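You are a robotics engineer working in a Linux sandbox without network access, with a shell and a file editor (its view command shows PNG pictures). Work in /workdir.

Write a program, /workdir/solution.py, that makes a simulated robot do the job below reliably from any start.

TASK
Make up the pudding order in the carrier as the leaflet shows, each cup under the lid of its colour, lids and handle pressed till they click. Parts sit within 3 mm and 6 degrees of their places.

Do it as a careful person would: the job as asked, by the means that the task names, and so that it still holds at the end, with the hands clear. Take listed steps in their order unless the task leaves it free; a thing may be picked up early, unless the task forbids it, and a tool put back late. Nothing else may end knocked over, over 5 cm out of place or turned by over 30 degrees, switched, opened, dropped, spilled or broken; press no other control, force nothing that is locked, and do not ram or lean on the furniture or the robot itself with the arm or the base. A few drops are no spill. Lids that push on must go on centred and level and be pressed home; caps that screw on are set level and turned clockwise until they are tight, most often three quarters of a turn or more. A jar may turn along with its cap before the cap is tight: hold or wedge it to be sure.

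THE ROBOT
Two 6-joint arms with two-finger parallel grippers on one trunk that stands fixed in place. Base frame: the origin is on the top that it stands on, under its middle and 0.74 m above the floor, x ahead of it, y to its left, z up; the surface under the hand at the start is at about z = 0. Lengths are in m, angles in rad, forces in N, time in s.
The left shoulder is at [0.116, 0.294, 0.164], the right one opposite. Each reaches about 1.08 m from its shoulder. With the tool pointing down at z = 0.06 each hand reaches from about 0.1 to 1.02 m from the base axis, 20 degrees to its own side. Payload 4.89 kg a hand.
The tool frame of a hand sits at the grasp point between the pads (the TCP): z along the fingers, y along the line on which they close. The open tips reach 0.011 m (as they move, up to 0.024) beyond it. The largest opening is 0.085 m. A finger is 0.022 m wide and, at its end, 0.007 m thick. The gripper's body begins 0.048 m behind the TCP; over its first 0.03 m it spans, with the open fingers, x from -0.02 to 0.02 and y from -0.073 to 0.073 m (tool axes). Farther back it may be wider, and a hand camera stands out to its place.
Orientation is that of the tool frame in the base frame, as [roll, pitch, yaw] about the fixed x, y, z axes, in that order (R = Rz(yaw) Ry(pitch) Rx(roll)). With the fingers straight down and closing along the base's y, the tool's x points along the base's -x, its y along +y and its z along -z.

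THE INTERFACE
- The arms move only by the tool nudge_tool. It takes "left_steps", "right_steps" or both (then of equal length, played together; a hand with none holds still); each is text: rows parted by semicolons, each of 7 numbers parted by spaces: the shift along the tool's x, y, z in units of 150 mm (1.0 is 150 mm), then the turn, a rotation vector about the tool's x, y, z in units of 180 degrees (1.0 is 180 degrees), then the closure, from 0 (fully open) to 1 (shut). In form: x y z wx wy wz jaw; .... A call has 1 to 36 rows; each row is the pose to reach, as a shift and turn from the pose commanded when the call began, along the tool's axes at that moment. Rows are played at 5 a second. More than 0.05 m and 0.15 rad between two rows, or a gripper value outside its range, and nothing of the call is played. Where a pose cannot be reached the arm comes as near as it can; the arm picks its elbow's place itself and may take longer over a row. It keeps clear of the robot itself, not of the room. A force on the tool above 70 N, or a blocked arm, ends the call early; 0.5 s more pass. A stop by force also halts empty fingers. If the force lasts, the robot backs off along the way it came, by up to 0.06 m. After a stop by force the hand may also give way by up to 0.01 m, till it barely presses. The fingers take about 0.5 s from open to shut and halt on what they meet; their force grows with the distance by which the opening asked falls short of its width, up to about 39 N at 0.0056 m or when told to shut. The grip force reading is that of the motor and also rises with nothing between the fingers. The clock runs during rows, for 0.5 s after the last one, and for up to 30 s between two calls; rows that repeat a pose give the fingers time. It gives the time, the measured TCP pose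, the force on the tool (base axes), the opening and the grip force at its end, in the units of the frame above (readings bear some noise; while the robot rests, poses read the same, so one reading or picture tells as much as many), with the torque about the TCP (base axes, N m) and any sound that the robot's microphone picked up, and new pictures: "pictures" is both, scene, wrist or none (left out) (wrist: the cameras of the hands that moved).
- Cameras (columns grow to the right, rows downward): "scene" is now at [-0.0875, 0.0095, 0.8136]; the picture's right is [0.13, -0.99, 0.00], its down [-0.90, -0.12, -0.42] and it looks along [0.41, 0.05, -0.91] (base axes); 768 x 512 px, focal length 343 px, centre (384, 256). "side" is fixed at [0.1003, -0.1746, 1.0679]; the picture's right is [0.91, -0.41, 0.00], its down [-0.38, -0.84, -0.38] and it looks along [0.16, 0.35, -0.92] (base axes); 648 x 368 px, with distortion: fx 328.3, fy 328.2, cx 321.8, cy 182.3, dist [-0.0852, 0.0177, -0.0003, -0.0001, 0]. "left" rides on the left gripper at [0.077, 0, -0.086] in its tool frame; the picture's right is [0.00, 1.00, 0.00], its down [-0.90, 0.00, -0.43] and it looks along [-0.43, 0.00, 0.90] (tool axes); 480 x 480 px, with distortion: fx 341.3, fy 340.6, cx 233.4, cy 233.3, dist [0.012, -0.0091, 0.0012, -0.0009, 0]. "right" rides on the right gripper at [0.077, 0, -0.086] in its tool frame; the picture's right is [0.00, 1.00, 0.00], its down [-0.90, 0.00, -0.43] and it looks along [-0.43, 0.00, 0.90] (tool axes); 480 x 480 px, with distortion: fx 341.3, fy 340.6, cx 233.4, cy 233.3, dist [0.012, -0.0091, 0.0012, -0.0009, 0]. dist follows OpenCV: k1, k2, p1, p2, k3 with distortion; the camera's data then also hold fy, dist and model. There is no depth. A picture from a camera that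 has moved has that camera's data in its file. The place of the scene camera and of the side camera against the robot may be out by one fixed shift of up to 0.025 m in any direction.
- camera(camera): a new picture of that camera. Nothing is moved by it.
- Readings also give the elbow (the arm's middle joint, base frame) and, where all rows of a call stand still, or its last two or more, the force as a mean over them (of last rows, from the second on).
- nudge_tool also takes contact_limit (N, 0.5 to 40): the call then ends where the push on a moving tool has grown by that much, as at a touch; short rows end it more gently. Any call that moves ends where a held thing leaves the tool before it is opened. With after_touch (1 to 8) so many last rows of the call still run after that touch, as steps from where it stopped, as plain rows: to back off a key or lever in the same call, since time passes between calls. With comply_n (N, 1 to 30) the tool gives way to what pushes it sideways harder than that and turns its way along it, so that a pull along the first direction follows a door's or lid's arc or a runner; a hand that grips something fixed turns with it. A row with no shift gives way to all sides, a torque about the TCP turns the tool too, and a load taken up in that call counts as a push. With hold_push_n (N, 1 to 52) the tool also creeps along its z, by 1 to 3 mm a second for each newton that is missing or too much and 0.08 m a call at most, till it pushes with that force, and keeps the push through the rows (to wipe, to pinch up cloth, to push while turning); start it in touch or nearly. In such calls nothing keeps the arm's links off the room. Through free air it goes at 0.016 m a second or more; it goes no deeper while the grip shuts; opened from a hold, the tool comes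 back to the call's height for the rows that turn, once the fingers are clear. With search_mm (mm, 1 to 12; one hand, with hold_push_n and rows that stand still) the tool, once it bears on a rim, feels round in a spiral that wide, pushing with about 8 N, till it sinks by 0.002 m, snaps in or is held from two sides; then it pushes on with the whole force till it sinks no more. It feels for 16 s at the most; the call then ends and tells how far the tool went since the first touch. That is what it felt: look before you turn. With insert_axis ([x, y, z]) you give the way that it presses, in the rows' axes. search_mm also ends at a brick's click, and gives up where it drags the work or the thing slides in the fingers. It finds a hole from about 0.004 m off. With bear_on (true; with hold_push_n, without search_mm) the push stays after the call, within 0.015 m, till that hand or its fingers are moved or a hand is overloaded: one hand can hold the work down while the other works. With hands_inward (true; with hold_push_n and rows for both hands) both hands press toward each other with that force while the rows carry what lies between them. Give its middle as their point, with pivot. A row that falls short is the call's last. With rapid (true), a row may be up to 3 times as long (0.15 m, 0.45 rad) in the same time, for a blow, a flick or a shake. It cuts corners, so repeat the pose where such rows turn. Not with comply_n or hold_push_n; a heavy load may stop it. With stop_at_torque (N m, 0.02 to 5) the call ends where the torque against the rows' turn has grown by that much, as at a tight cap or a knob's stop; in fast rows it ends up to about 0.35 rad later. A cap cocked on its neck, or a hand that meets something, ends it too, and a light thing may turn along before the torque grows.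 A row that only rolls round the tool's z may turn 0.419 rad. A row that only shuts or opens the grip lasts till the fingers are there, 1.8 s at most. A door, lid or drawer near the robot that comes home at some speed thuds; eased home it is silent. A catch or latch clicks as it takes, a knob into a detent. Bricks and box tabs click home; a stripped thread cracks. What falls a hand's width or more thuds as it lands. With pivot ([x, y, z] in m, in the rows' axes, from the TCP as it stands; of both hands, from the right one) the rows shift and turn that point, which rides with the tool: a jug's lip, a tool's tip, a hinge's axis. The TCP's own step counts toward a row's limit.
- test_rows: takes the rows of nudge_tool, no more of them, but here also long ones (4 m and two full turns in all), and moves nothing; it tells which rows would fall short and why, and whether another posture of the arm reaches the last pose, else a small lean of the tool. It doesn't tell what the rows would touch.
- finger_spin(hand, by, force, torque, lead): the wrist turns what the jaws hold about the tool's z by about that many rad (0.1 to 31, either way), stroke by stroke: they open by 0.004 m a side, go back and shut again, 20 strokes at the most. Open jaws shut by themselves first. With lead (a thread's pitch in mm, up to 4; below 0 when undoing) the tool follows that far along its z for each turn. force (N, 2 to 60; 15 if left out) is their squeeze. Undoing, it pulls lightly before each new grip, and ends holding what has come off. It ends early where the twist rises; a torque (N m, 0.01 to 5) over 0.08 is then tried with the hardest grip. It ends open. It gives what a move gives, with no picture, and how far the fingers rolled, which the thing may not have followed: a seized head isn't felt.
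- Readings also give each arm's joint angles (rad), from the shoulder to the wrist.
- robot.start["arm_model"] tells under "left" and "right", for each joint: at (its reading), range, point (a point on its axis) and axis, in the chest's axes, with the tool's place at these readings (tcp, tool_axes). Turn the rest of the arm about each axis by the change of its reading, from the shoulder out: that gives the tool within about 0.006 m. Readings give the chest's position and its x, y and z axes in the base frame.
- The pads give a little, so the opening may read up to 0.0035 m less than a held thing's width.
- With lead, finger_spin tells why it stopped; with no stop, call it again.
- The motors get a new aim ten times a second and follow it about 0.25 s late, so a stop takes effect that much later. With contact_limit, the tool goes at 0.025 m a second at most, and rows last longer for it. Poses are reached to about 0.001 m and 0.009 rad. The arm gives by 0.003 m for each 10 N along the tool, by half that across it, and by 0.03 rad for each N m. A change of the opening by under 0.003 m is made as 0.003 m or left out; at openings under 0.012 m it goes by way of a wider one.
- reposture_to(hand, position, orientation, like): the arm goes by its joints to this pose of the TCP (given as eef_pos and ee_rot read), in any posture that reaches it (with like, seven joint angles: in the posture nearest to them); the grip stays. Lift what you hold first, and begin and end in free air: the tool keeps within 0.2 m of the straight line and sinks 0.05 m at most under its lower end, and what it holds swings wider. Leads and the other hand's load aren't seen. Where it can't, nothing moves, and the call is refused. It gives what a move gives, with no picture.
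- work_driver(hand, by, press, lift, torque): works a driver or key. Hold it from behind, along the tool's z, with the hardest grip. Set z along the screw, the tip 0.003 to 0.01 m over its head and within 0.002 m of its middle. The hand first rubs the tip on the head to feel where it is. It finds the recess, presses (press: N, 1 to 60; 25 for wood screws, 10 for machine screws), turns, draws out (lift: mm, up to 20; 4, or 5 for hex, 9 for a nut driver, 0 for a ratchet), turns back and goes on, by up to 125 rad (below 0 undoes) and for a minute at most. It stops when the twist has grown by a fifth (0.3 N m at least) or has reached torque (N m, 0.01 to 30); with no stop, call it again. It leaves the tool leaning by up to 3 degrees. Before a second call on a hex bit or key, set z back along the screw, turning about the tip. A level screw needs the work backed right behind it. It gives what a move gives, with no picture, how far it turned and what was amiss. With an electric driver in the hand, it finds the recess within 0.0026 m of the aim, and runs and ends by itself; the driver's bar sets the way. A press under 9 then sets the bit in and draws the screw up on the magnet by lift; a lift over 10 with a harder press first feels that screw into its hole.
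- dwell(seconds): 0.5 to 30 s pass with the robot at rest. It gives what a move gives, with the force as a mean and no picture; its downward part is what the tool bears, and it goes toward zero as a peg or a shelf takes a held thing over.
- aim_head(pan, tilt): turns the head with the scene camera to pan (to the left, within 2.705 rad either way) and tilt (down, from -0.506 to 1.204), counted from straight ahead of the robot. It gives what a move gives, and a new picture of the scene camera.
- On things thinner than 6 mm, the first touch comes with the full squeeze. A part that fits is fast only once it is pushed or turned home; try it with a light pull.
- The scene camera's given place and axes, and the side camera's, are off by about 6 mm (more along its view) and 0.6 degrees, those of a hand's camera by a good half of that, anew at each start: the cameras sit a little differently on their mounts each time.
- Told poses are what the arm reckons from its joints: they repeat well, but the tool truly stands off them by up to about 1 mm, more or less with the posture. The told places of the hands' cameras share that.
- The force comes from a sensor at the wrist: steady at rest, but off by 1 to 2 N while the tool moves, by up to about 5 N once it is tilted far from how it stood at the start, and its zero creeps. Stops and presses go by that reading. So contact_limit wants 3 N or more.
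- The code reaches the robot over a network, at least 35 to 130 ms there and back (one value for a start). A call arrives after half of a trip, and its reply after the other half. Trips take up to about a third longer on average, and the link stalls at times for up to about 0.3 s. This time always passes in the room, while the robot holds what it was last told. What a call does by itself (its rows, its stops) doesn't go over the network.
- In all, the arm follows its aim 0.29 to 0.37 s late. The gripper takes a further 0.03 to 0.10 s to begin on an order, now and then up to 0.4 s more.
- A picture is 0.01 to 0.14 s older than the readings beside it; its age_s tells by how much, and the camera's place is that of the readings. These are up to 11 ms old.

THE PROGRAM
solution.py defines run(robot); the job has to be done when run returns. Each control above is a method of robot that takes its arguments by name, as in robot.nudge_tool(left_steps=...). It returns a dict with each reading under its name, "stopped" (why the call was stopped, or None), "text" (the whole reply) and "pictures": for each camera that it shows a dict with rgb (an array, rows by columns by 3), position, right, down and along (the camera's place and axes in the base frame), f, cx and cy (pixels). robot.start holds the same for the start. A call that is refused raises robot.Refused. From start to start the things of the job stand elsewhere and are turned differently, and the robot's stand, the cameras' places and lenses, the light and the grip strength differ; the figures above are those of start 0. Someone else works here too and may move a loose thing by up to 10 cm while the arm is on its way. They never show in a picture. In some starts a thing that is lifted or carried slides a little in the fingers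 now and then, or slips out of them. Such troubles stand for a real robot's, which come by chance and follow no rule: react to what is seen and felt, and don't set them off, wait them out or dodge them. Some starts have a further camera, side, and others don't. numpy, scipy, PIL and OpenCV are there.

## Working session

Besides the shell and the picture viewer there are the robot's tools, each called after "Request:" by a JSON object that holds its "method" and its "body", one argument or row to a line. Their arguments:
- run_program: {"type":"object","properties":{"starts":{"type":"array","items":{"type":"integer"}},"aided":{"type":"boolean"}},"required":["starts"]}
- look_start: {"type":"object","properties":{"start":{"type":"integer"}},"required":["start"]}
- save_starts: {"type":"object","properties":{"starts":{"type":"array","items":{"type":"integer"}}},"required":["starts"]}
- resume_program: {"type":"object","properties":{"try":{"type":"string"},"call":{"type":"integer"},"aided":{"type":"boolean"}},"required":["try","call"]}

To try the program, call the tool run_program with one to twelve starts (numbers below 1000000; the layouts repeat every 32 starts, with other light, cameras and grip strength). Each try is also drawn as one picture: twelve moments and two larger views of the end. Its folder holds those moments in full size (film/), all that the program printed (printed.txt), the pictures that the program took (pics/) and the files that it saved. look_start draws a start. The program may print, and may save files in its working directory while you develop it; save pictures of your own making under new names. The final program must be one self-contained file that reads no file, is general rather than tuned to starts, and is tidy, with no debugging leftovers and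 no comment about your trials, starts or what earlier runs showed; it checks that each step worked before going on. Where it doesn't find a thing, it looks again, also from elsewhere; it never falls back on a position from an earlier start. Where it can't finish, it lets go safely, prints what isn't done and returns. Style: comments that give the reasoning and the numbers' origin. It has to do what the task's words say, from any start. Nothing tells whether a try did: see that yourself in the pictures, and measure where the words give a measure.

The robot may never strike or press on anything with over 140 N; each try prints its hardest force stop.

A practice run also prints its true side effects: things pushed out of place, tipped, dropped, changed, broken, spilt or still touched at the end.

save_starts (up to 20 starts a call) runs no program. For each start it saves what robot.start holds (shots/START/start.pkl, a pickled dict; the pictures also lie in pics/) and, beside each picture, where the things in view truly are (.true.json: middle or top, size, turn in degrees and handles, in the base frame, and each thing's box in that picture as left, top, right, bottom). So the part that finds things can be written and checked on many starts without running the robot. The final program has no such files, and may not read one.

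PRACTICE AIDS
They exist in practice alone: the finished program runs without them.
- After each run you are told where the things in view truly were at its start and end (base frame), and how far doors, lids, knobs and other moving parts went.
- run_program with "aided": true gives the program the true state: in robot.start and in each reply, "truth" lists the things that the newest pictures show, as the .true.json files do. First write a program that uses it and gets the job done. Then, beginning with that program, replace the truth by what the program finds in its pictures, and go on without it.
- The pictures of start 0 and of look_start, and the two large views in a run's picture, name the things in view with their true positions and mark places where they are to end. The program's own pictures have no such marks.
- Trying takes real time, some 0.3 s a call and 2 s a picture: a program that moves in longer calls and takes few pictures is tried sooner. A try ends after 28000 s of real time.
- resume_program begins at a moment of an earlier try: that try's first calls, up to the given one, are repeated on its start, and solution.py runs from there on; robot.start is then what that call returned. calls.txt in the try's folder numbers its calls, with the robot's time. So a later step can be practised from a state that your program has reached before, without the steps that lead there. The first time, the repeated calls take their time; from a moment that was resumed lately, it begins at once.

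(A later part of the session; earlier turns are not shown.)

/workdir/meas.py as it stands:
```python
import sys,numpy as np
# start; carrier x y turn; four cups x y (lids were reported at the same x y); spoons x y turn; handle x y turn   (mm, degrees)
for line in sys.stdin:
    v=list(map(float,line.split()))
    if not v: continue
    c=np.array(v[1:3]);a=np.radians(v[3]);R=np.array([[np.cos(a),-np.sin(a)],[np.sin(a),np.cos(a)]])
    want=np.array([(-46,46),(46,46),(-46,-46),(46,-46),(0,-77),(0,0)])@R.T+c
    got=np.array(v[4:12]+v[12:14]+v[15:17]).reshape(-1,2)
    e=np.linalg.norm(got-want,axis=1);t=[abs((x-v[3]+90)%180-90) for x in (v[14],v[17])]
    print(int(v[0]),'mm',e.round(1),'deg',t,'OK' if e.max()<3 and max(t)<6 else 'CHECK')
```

View /workdir/v/c8_291.png

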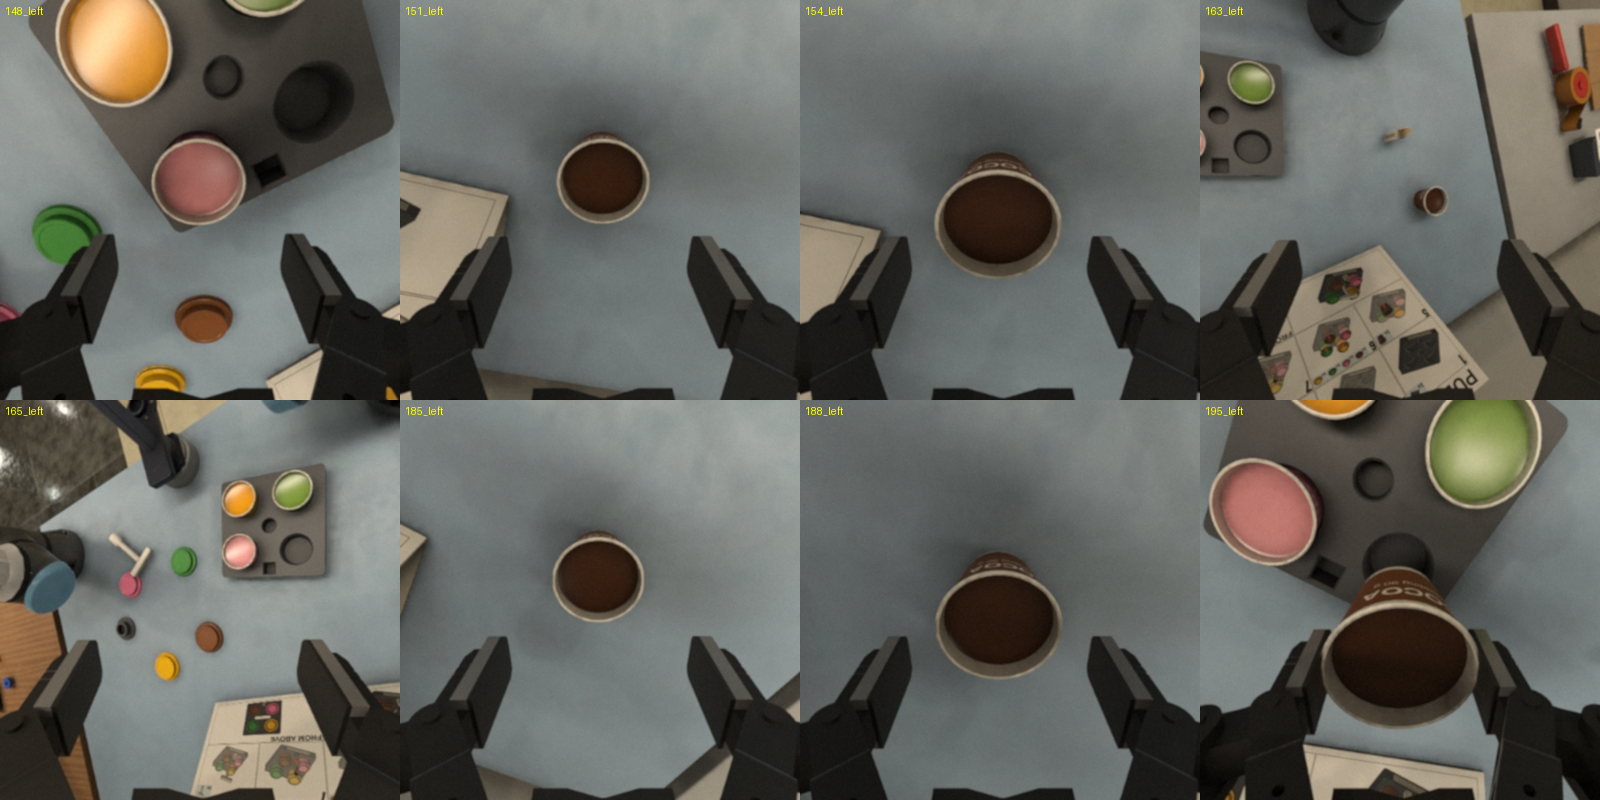

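Request:
{"method": "run_program", "body": {
  "starts": [294,295,296,297,298,299,300,301,302,303],
  "aided": false
}}

```text
start 294: the program ran to its end; ended at 658 s after 331 calls; force stops 0; side effects: none; picture: runs/034_start294/film.png
truly, at the start (base frame, m): cup carrier middle [0.314, -0.003, 0.015], turned -90.0 degrees; mango pudding cup middle [0.143, 0.067, 0.03], turned 79.0 degrees; matcha pudding cup middle [0.326, 0.495, 0.03], turned -22.0 degrees; berry pudding cup middle [0.35, 0.227, 0.03], turned -3.0 degrees; cocoa pudding cup middle [0.419, 0.358, 0.03], turned -129.0 degrees; spoon pack middle [0.228, 0.364, 0.044], turned -68.0 degrees; yellow pudding lid middle [0.393, -0.22, 0.008], turned 39.0 degrees; green pudding lid middle [0.157, -0.135, 0.008], turned 106.0 degrees; pink pudding lid middle [0.103, -0.234, 0.008], turned -6.0 degrees; brown pudding lid middle [0.475, -0.001, 0.008], turned -93.0 degrees; carrier handle middle [0.219, -0.37, 0.011], turned -166.0 degrees; order leaflet middle [0.646, -0.06, 0.133], turned -84.0 degrees; handle holder middle [0.31, -0.365, 0.01], turned 90.0 degrees
truly, at the end (base frame, m): cup carrier middle [0.314, -0.004, 0.015], turned -90.0 degrees; mango pudding cup middle [0.361, 0.043, 0.034], turned 46.0 degrees; matcha pudding cup middle [0.359, -0.05, 0.034], turned -109.0 degrees; berry pudding cup middle [0.268, 0.042, 0.034], turned 66.0 degrees; cocoa pudding cup middle [0.269, -0.05, 0.034], turned 86.0 degrees; spoon pack middle [0.237, -0.004, 0.048], turned 91.0 degrees; yellow pudding lid middle [0.361, 0.043, 0.068], turned 74.0 degrees; green pudding lid middle [0.359, -0.05, 0.068], turned 131.0 degrees; pink pudding lid middle [0.268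, 0.042, 0.068], turned -177.0 degrees; brown pudding lid middle [0.269, -0.05, 0.068], turned -178.0 degrees; carrier handle middle [0.314, -0.004, 0.064], turned 90.0 degrees
The order is made up.

start 295: the program ran to its end; ended at 697 s after 346 calls; force stops 0; side effects: none; picture: runs/034_start295/film.png
truly, at the start (base frame, m): cup carrier middle [0.292, 0.046, 0.015], turned -88.0 degrees; mango pudding cup middle [0.31, 0.217, 0.03], turned 152.0 degrees; matcha pudding cup middle [0.479, 0.087, 0.03], turned 27.0 degrees; berry pudding cup middle [0.248, 0.324, 0.03], turned -178.0 degrees; cocoa pudding cup middle [0.367, 0.348, 0.03], turned 22.0 degrees; spoon pack middle [0.223, 0.423, 0.044], turned -114.0 degrees; yellow pudding lid middle [0.466, -0.037, 0.008], turned -87.0 degrees; green pudding lid middle [0.133, -0.003, 0.008], turned 83.0 degrees; pink pudding lid middle [0.309, -0.148, 0.008], turned -156.0 degrees; brown pudding lid middle [0.415, -0.218, 0.008], turned 3.0 degrees; carrier handle middle [0.083, -0.157, 0.011], turned -146.0 degrees; order leaflet middle [0.641, -0.015, 0.133], turned -89.0 degrees; handle holder middle [0.31, -0.315, 0.01], turned 90.0 degrees
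truly, at the end (base frame, m): cup carrier middle [0.291, 0.046, 0.015], turned -88.0 degrees; mango pudding cup middle [0.335, 0.094, 0.034], turned 136.0 degrees; matcha pudding cup middle [0.339, 0.001, 0.034], turned 16.0 degrees; berry pudding cup middle [0.243, 0.09, 0.034], turned -115.0 degrees; cocoa pudding cup middle [0.248, -0.002, 0.034], turned -124.0 degrees; spoon pack middle [0.215, 0.042, 0.048], turned -87.0 degrees; yellow pudding lid middle [0.335, 0.094, 0.068], turned -62.0 degrees; green pudding lid middle [0.339, 0.001, 0.068], turned 95.0 degrees; pink pudding lid middle [0.243, 0.09, 0.068], turned -53.0 degrees; brown pudding lid middle [0.248, -0.002, 0.068], turned -151.0 degrees; carrier handle middle [0.291, 0.046, 0.064], turned 93.0 degrees
Trying again: the brown lid is not where it was.
The order is made up.

start 296: the program ran to its end; ended at 574 s after 308 calls; force stops 0; side effects: none; picture: runs/034_start296/film.png
truly, at the start (base frame, m): cup carrier middle [0.323, 0.101, 0.015], turned 83.0 degrees; mango pudding cup middle [0.42, 0.289, 0.03], turned -150.0 degrees; matcha pudding cup middle [0.323, 0.282, 0.03], turned -11.0 degrees; berry pudding cup middle [0.226, 0.294, 0.03], turned -144.0 degrees; cocoa pudding cup middle [0.203, 0.405, 0.03], turned 4.0 degrees; spoon pack middle [0.268, 0.472, 0.044], turned -128.0 degrees; yellow pudding lid middle [0.363, -0.182, 0.008], turned 95.0 degrees; green pudding lid middle [0.217, -0.104, 0.008], turned 141.0 degrees; pink pudding lid middle [0.476, -0.142, 0.008], turned 174.0 degrees; brown pudding lid middle [0.405, -0.053, 0.008], turned 89.0 degrees; carrier handle middle [0.454, -0.302, 0.011], turned -68.0 degrees; order leaflet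 middle [0.612, 0.164, 0.133], turned -86.0 degrees; handle holder middle [0.31, -0.265, 0.01], turned 90.0 degrees
truly, at the end (base frame, m): cup carrier middle [0.323, 0.101, 0.015], turned 83.0 degrees; mango pudding cup middle [0.271, 0.061, 0.034], turned 79.0 degrees; matcha pudding cup middle [0.283, 0.152, 0.034], turned 58.0 degrees; berry pudding cup middle [0.364, 0.051, 0.034], turned 121.0 degrees; cocoa pudding cup middle [0.374, 0.142, 0.034], turned -92.0 degrees; spoon pack middle [0.399, 0.093, 0.048], turned 83.0 degrees; yellow pudding lid middle [0.271, 0.061, 0.068], turned -83.0 degrees; green pudding lid middle [0.283, 0.152, 0.068], turned -142.0 degrees; pink pudding lid middle [0.364, 0.051, 0.068], turned 125.0 degrees; brown pudding lid middle [0.374, 0.142, 0.068], turned 89.0 degrees; carrier handle middle [0.323, 0.101, 0.064], turned 84.0 degrees
The order is made up.

start 297: the program ran to its end; ended at 717 s after 349 calls; force stops 0; side effects: none; picture: runs/034_start297/film.png
truly, at the start (base frame, m): cup carrier middle [0.216, 0.006, 0.015], turned -85.0 degrees; mango pudding cup middle [0.404, 0.471, 0.03], turned -84.0 degrees; matcha pudding cup middle [0.438, 0.384, 0.03], turned -4.0 degrees; berry pudding cup middle [0.384, 0.262, 0.03], turned 157.0 degrees; cocoa pudding cup middle [0.208, 0.181, 0.03], turned 70.0 degrees; spoon pack middle [0.187, 0.342, 0.044], turned -87.0 degrees; yellow pudding lid middle [0.385, -0.131, 0.008], turned 177.0 degrees; green pudding lid middle [0.176, -0.162, 0.008], turned -25.0 degrees; pink pudding lid middle [0.287, -0.168, 0.008], turned -170.0 degrees; brown pudding lid middle [0.476, -0.266, 0.008], turned -34.0 degrees; carrier handle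 middle [0.301, -0.461, 0.012], turned -10.0 degrees; order leaflet middle [0.619, 0.057, 0.133], turned -91.0 degrees
truly, at the end (base frame, m): cup carrier middle [0.217, 0.006, 0.015], turned -84.0 degrees; mango pudding cup middle [0.258, 0.056, 0.034], turned -85.0 degrees; matcha pudding cup middle [0.266, -0.035, 0.034], turned -56.0 degrees; berry pudding cup middle [0.166, 0.047, 0.034], turned -49.0 degrees; cocoa pudding cup middle [0.174, -0.045, 0.034], turned -152.0 degrees; spoon pack middle [0.139, -0.002, 0.048], turned 95.0 degrees; yellow pudding lid middle [0.258, 0.056, 0.068], turned -154.0 degrees; green pudding lid middle [0.266, -0.035, 0.068], turned 9.0 degrees; pink pudding lid middle [0.166, 0.047, 0.068], turned -60.0 degrees; brown pudding lid middle [0.174, -0.045, 0.068], turned 178.0 degrees; carrier handle middle [0.217, 0.006, 0.064], turned -85.0 degrees
Trying again: the spoon pack is not where it was.
The order is made up.

start 298: the program ran to its end; ended at 675 s after 333 calls; force stops 0; side effects: none; picture: runs/034_start298/film.png
truly, at the start (base frame, m): cup carrier middle [0.212, -0.041, 0.015], turned 12.0 degrees; mango pudding cup middle [0.37, 0.397, 0.03], turned -7.0 degrees; matcha pudding cup middle [0.286, 0.128, 0.03], turned -73.0 degrees; berry pudding cup middle [0.086, 0.238, 0.03], turned 38.0 degrees; cocoa pudding cup middle [0.45, 0.096, 0.03], turned 27.0 degrees; spoon pack middle [0.385, 0.274, 0.044], turned -88.0 degrees; yellow pudding lid middle [0.291, -0.342, 0.008], turned 177.0 degrees; green pudding lid middle [0.127, -0.255, 0.008], turned -18.0 degrees; pink pudding lid middle [0.412, -0.158, 0.008], turned -115.0 degrees; brown pudding lid middle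 [0.389, -0.024, 0.008], turned 13.0 degrees; carrier handle middle [0.393, -0.284, 0.011], turned 180.0 degrees; order leaflet middle [0.627, -0.129, 0.133], turned -96.0 degrees; handle holder middle [0.31, -0.465, 0.01], turned 90.0 degrees
truly, at the end (base frame, m): cup carrier middle [0.213, -0.042, 0.015], turned 12.0 degrees; mango pudding cup middle [0.158, -0.006, 0.034], turned 137.0 degrees; matcha pudding cup middle [0.248, 0.012, 0.034], turned -65.0 degrees; berry pudding cup middle [0.176, -0.096, 0.034], turned -140.0 degrees; cocoa pudding cup middle [0.267, -0.078, 0.034], turned -1.0 degrees; spoon pack middle [0.227, -0.117, 0.048], turned -168.0 degrees; yellow pudding lid middle [0.158, -0.006, 0.068], turned 46.0 degrees; green pudding lid middle [0.248, 0.012, 0.068], turned 95.0 degrees; pink pudding lid middle [0.176, -0.096, 0.068], turned 158.0 degrees; brown pudding lid middle [0.267, -0.078, 0.068], turned 1.0 degrees; carrier handle middle [0.213, -0.042, 0.064], turned -168.0 degrees
Trying again: the pink lid is not where it was.
The order is made up.

start 299: the program ran to its end; ended at 670 s after 362 calls; force stops 0; side effects: none; picture: runs/034_start299/film.png
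truly, at the start (base frame, m): cup carrier middle [0.283, 0.136, 0.015], turned -93.0 degrees; mango pudding cup middle [0.239, 0.463, 0.03], turned 150.0 degrees; matcha pudding cup middle [0.425, 0.398, 0.03], turned -70.0 degrees; berry pudding cup middle [0.439, 0.283, 0.03], turned 7.0 degrees; cocoa pudding cup middle [0.291, 0.331, 0.03], turned 42.0 degrees; spoon pack middle [0.308, 0.513, 0.044], turned -111.0 degrees; yellow pudding lid middle [0.453, -0.061, 0.008], turned 122.0 degrees; green pudding lid middle [0.259, -0.074, 0.008], turned -86.0 degrees; pink pudding lid middle [0.085, -0.165, 0.008], turned 140.0 degrees; brown pudding lid middle [0.35, -0.104, 0.008], turned 82.0 degrees; carrier handle middle [0.196, -0.324, 0.011], turned -106.0 degrees; order leaflet middle [0.621, 0.232, 0.133], turned -85.0 degrees; handle holder middle [0.31, -0.265, 0.01], turned 90.0 degrees
truly, at the end (base frame, m): cup carrier middle [0.284, 0.135, 0.015], turned -93.0 degrees; mango pudding cup middle [0.332, 0.179, 0.034], turned 49.0 degrees; matcha pudding cup middle [0.327, 0.087, 0.034], turned -114.0 degrees; berry pudding cup middle [0.24, 0.183, 0.034], turned 140.0 degrees; cocoa pudding cup middle [0.236, 0.091, 0.034], turned -174.0 degrees; spoon pack middle [0.207, 0.138, 0.048], turned 87.0 degrees; yellow pudding lid middle [0.332, 0.179, 0.068], turned 134.0 degrees; green pudding lid middle [0.327, 0.087, 0.068], turned -74.0 degrees; pink pudding lid middle [0.24, 0.183, 0.068], turned -10.0 degrees; brown pudding lid middle [0.236, 0.091, 0.068], turned 14.0 degrees; carrier handle middle [0.284, 0.135, 0.064], turned -93.0 degrees
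The order is made up.

start 300: the program ran to its end; ended at 679 s after 357 calls; force stops 0; side effects: none; picture: runs/034_start300/film.png
truly, at the start (base frame, m): cup carrier middle [0.321, 0.02, 0.015], turned -85.0 degrees; mango pudding cup middle [0.145, 0.218, 0.03], turned 50.0 degrees; matcha pudding cup middle [0.39, 0.352, 0.03], turned -158.0 degrees; berry pudding cup middle [0.382, 0.194, 0.03], turned -9.0 degrees; cocoa pudding cup middle [0.377, 0.479, 0.03], turned -115.0 degrees; spoon pack middle [0.332, 0.284, 0.044], turned -99.0 degrees; yellow pudding lid middle [0.429, -0.28, 0.008], turned -63.0 degrees; green pudding lid middle [0.205, -0.155, 0.008], turned -16.0 degrees; pink pudding lid middle [0.138, -0.295, 0.008], turned -34.0 degrees; brown pudding lid middle [0.389, -0.164, 0.008], turned 70.0 degrees; carrier handle middle [0.254, -0.391, 0.011], turned 21.0 degrees; order leaflet middle [0.627, -0.011, 0.133], turned -92.0 degrees; handle holder middle [0.31, -0.365, 0.01], turned 90.0 degrees
truly, at the end (base frame, m): cup carrier middle [0.321, 0.02, 0.015], turned -85.0 degrees; mango pudding cup middle [0.363, 0.071, 0.034], turned 33.0 degrees; matcha pudding cup middle [0.371, -0.022, 0.034], turned 157.0 degrees; berry pudding cup middle [0.271, 0.062, 0.034], turned 68.0 degrees; cocoa pudding cup middle [0.28, -0.03, 0.034], turned 88.0 degrees; spoon pack middle [0.245, 0.013, 0.048], turned 96.0 degrees; yellow pudding lid middle [0.363, 0.071, 0.068], turned -13.0 degrees; green pudding lid middle [0.371, -0.022, 0.068], turned 7.0 degrees; pink pudding lid middle [0.271, 0.062, 0.068], turned -141.0 degrees; brown pudding lid middle [0.28, -0.03, 0.068], turned -11.0 degrees; carrier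 handle middle [0.321, 0.02, 0.064], turned 95.0 degrees
Trying again: the brown cup is not where it was.
The order is made up.

start 301: the program ran to its end; ended at 653 s after 342 calls; force stops 0; side effects: none; picture: runs/034_start301/film.png
truly, at the start (base frame, m): cup carrier middle [0.315, 0.01, 0.015], turned -90.0 degrees; mango pudding cup middle [0.282, 0.207, 0.03], turned -149.0 degrees; matcha pudding cup middle [0.426, 0.162, 0.03], turned -159.0 degrees; berry pudding cup middle [0.148, 0.1, 0.03], turned -83.0 degrees; cocoa pudding cup middle [0.065, 0.22, 0.03], turned 149.0 degrees; spoon pack middle [0.18, 0.316, 0.044], turned -129.0 degrees; yellow pudding lid middle [0.374, -0.229, 0.008], turned 92.0 degrees; green pudding lid middle [0.38, -0.135, 0.008], turned -83.0 degrees; pink pudding lid middle [0.315, -0.464, 0.008], turned -70.0 degrees; brown pudding lid middle [0.23, -0.189, 0.008], turned -87.0 degrees; carrier handle middle [0.46, -0.407, 0.011], turned -95.0 degrees; order leaflet middle [0.625, -0.092, 0.133], turned -87.0 degrees; handle holder middle [0.31, -0.365, 0.01], turned 90.0 degrees
truly, at the end (base frame, m): cup carrier middle [0.315, 0.01, 0.015], turned -90.0 degrees; mango pudding cup middle [0.361, 0.057, 0.034], turned -165.0 degrees; matcha pudding cup middle [0.361, -0.036, 0.034], turned 169.0 degrees; berry pudding cup middle [0.269, 0.056, 0.034], turned -26.0 degrees; cocoa pudding cup middle [0.269, -0.036, 0.034], turned -91.0 degrees; spoon pack middle [0.238, 0.01, 0.048], turned -90.0 degrees; yellow pudding lid middle [0.361, 0.057, 0.068], turned 125.0 degrees; green pudding lid middle [0.361, -0.036, 0.068], turned -83.0 degrees; pink pudding lid middle [0.269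, 0.056, 0.068], turned 87.0 degrees; brown pudding lid middle [0.269, -0.036, 0.068], turned -144.0 degrees; carrier handle middle [0.315, 0.01, 0.064], turned -90.0 degrees
Trying again: the yellow cup is not where it was.
The order is made up.

start 302: the program ran to its end; ended at 637 s after 306 calls; force stops 0; side effects: none; picture: runs/034_start302/film.png
truly, at the start (base frame, m): cup carrier middle [0.316, 0.119, 0.015], turned -92.0 degrees; mango pudding cup middle [0.252, 0.269, 0.03], turned 0.0 degrees; matcha pudding cup middle [0.457, 0.303, 0.03], turned -163.0 degrees; berry pudding cup middle [0.36, 0.292, 0.03], turned -70.0 degrees; cocoa pudding cup middle [0.317, 0.409, 0.03], turned -76.0 degrees; spoon pack middle [0.267, 0.346, 0.044], turned -90.0 degrees; yellow pudding lid middle [0.328, -0.159, 0.008], turned -17.0 degrees; green pudding lid middle [0.115, 0.028, 0.008], turned -109.0 degrees; pink pudding lid middle [0.134, -0.188, 0.008], turned 99.0 degrees; brown pudding lid middle [0.443, -0.073, 0.008], turned -100.0 degrees; carrier handle middle [0.175, -0.353, 0.011], turned 173.0 degrees; order leaflet middle [0.611, 0.046, 0.133], turned -90.0 degrees; handle holder middle [0.31, -0.265, 0.01], turned 90.0 degrees
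truly, at the end (base frame, m): cup carrier middle [0.317, 0.118, 0.015], turned -92.0 degrees; mango pudding cup middle [0.365, 0.163, 0.034], turned -22.0 degrees; matcha pudding cup middle [0.361, 0.07, 0.034], turned 150.0 degrees; berry pudding cup middle [0.273, 0.165, 0.034], turned 45.0 degrees; cocoa pudding cup middle [0.269, 0.073, 0.034], turned 63.0 degrees; spoon pack middle [0.241, 0.12, 0.048], turned 88.0 degrees; yellow pudding lid middle [0.365, 0.163, 0.068], turned 7.0 degrees; green pudding lid middle [0.361, 0.07, 0.068], turned -127.0 degrees; pink pudding lid middle [0.273, 0.165, 0.068], turned -76.0 degrees; brown pudding lid middle [0.269, 0.073, 0.068], turned 164.0 degrees; carrier handle middle [0.317, 0.118, 0.064], turned -92.0 degrees
The order is made up.

start 303: the program ran to its end; ended at 567 s after 312 calls; force stops 0; side effects: none; picture: runs/034_start303/film.png
truly, at the start (base frame, m): cup carrier middle [0.286, 0.033, 0.015], turned 15.0 degrees; mango pudding cup middle [0.202, 0.44, 0.03], turned 20.0 degrees; matcha pudding cup middle [0.172, 0.282, 0.03], turned -174.0 degrees; berry pudding cup middle [0.26, 0.213, 0.03], turned -17.0 degrees; cocoa pudding cup middle [0.406, 0.329, 0.03], turned 158.0 degrees; spoon pack middle [0.333, 0.346, 0.044], turned -81.0 degrees; yellow pudding lid middle [0.439, -0.227, 0.008], turned 160.0 degrees; green pudding lid middle [0.111, 0.012, 0.008], turned 19.0 degrees; pink pudding lid middle [0.065, -0.17, 0.008], turned -107.0 degrees; brown pudding lid middle [0.286, -0.147, 0.008], turned 23.0 degrees; carrier handle middle [0.318, -0.437, 0.011], turned -139.0 degrees; order leaflet middle [0.581, 0.06, 0.133], turned -86.0 degrees; handle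 holder middle [0.26, -0.365, 0.01], turned 90.0 degrees
truly, at the end (base frame, m): cup carrier middle [0.286, 0.032, 0.015], turned 15.0 degrees; mango pudding cup middle [0.228, 0.064, 0.034], turned 173.0 degrees; matcha pudding cup middle [0.318, 0.088, 0.034], turned 179.0 degrees; berry pudding cup middle [0.254, -0.025, 0.034], turned 173.0 degrees; cocoa pudding cup middle [0.342, -0.001, 0.034], turned 119.0 degrees; spoon pack middle [0.306, -0.042, 0.048], turned -165.0 degrees; yellow pudding lid middle [0.228, 0.064, 0.068], turned -52.0 degrees; green pudding lid middle [0.318, 0.088, 0.068], turned 12.0 degrees; pink pudding lid middle [0.254, -0.025, 0.068], turned -129.0 degrees; brown pudding lid middle [0.342, -0.001, 0.068], turned 55.0 degrees; carrier handle middle [0.286, 0.032, 0.064], turned 16.0 degrees
The order is made up.
```

```bash
cd /workdir && md5sum solution.py runs/034_start303/solution.py && python3 meas.py <<'E'
294 314 -4 -90 361 43 359 -50 268 42 269 -50 237 -4 91 314 -4 90
295 291 46 -88 335 94 339 1 243 90 248 -2 215 42 -87 291 46 93
296 323 101 83 271 61 283 152 364 51 374 142 399 93 83 323 101 84
297 217 6 -84 258 56 266 -35 166 47 174 -45 139 -2 95 217 6 -85
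298 213 -42 12 158 -6 248 12 176 -96 267 -78 227 -117 -168 213 -42 -168
299 284 135 -93 332 179 327 87 240 183 236 91 207 138 87 284 135 -93
300 321 20 -85 363 71 371 -22 271 62 280 -30 245 13 96 321 20 95
301 315 10 -90 361 57 361 -36 269 56 269 -36 238 10 -90 315 10 -90
302 317 118 -92 365 163 361 70 273 165 269 73 241 120 88 317 118 -92
303 286 32 15 228 64 318 88 254 -25 342 -1 306 -42 -165 286 32 16
E
grep -h . runs/03[234]_start*/printed.txt | sed -E 's/(yellow|green|pink|brown) //; s/(left|right) //' | sort | uniq -c
echo slips in: $(grep -l slipped runs/03[234]_start*/printed.txt | wc -l); echo moved in: $(grep -l 'not where' runs/03[234]_start*/printed.txt | wc -l)
```

```text
ad67cf357893d88c8727fdc2c653be9b  solution.py
ad67cf357893d88c8727fdc2c653be9b  runs/034_start303/solution.py
294 mm [1.4 1.  0.  1.  0.  0. ] deg [1.0, 0.0] OK
295 mm [0.6 0.8 0.6 1.4 1.6 0. ] deg [1.0, 1.0] OK
296 mm [0.7 0.3 1.6 1.  1.4 0. ] deg [0.0, 1.0] OK
297 mm [0.6 1.6 0.4 2.1 1.4 0. ] deg [1.0, 1.0] OK
298 mm [0.7 0.7 1.7 0.8 2.  0. ] deg [0.0, 0.0] OK
299 mm [0.6 0.6 0.6 0.6 1.  0. ] deg [0.0, 0.0] OK
300 mm [1.2 0.2 0.2 0.8 0.8 0. ] deg [1.0, 0.0] OK
301 mm [1. 0. 0. 0. 0. 0.] deg [0.0, 0.0] OK
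302 mm [0.8 0.6 0.7 0.8 1.2 0. ] deg [0.0, 0.0] OK
303 mm [1.7 0.6 0.8 0.6 0.4 0. ] deg [0.0, 1.0] OK
     32 The order is made up.
      3 Trying again: the cup is not where it was.
      7 Trying again: the cup slipped out of the hand.
      1 Trying again: the fingers met something on the way to the cup.
      5 Trying again: the lid is not where it was.
      3 Trying again: the lid slipped out of the hand.
      2 Trying again: the spoon pack is not where it was.
slips in: 7
moved in: 10
```

View /workdir/runs/034_start303/film.png

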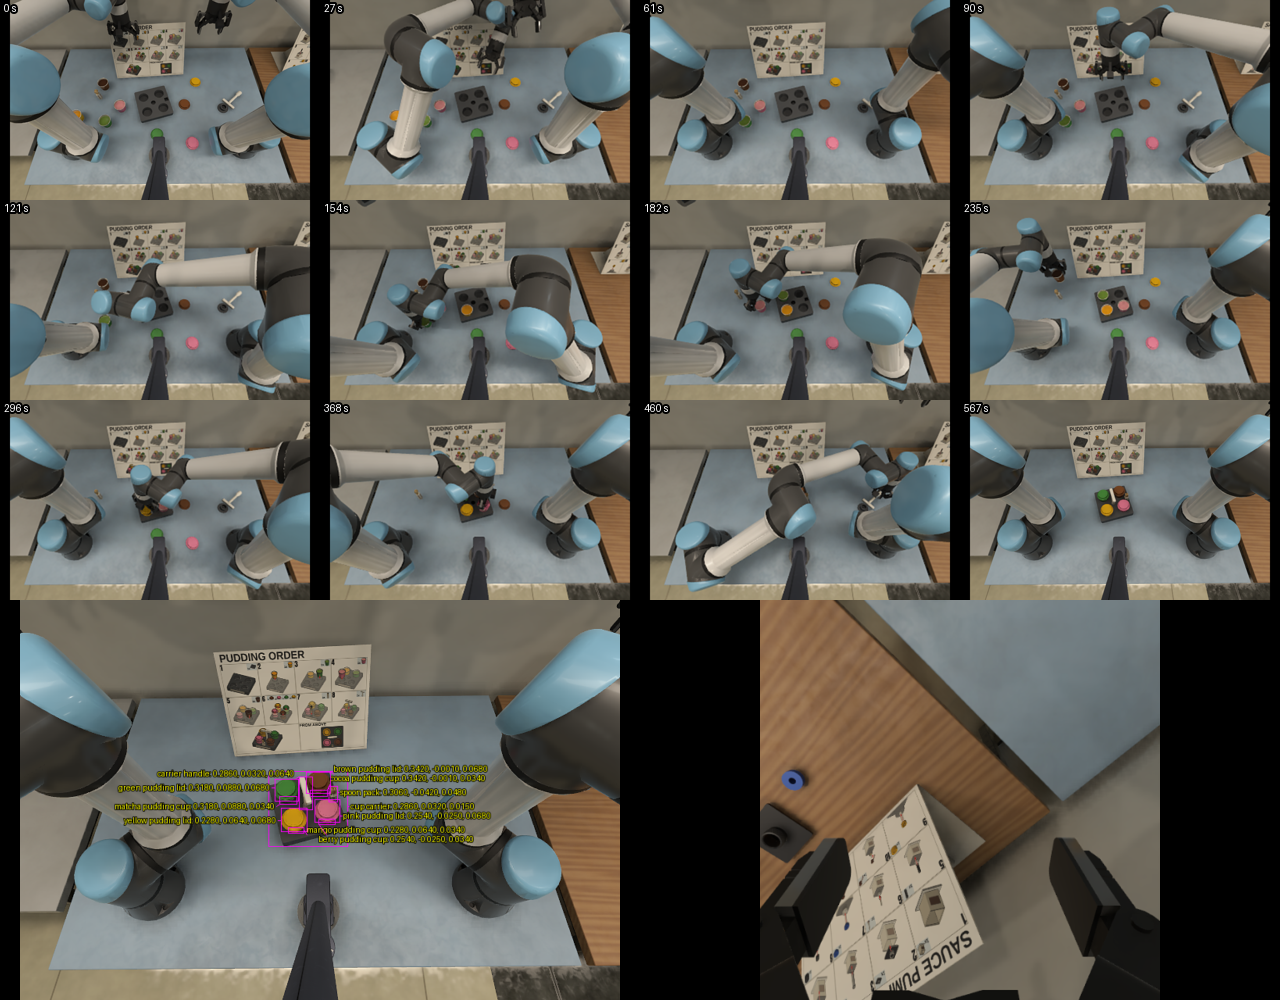

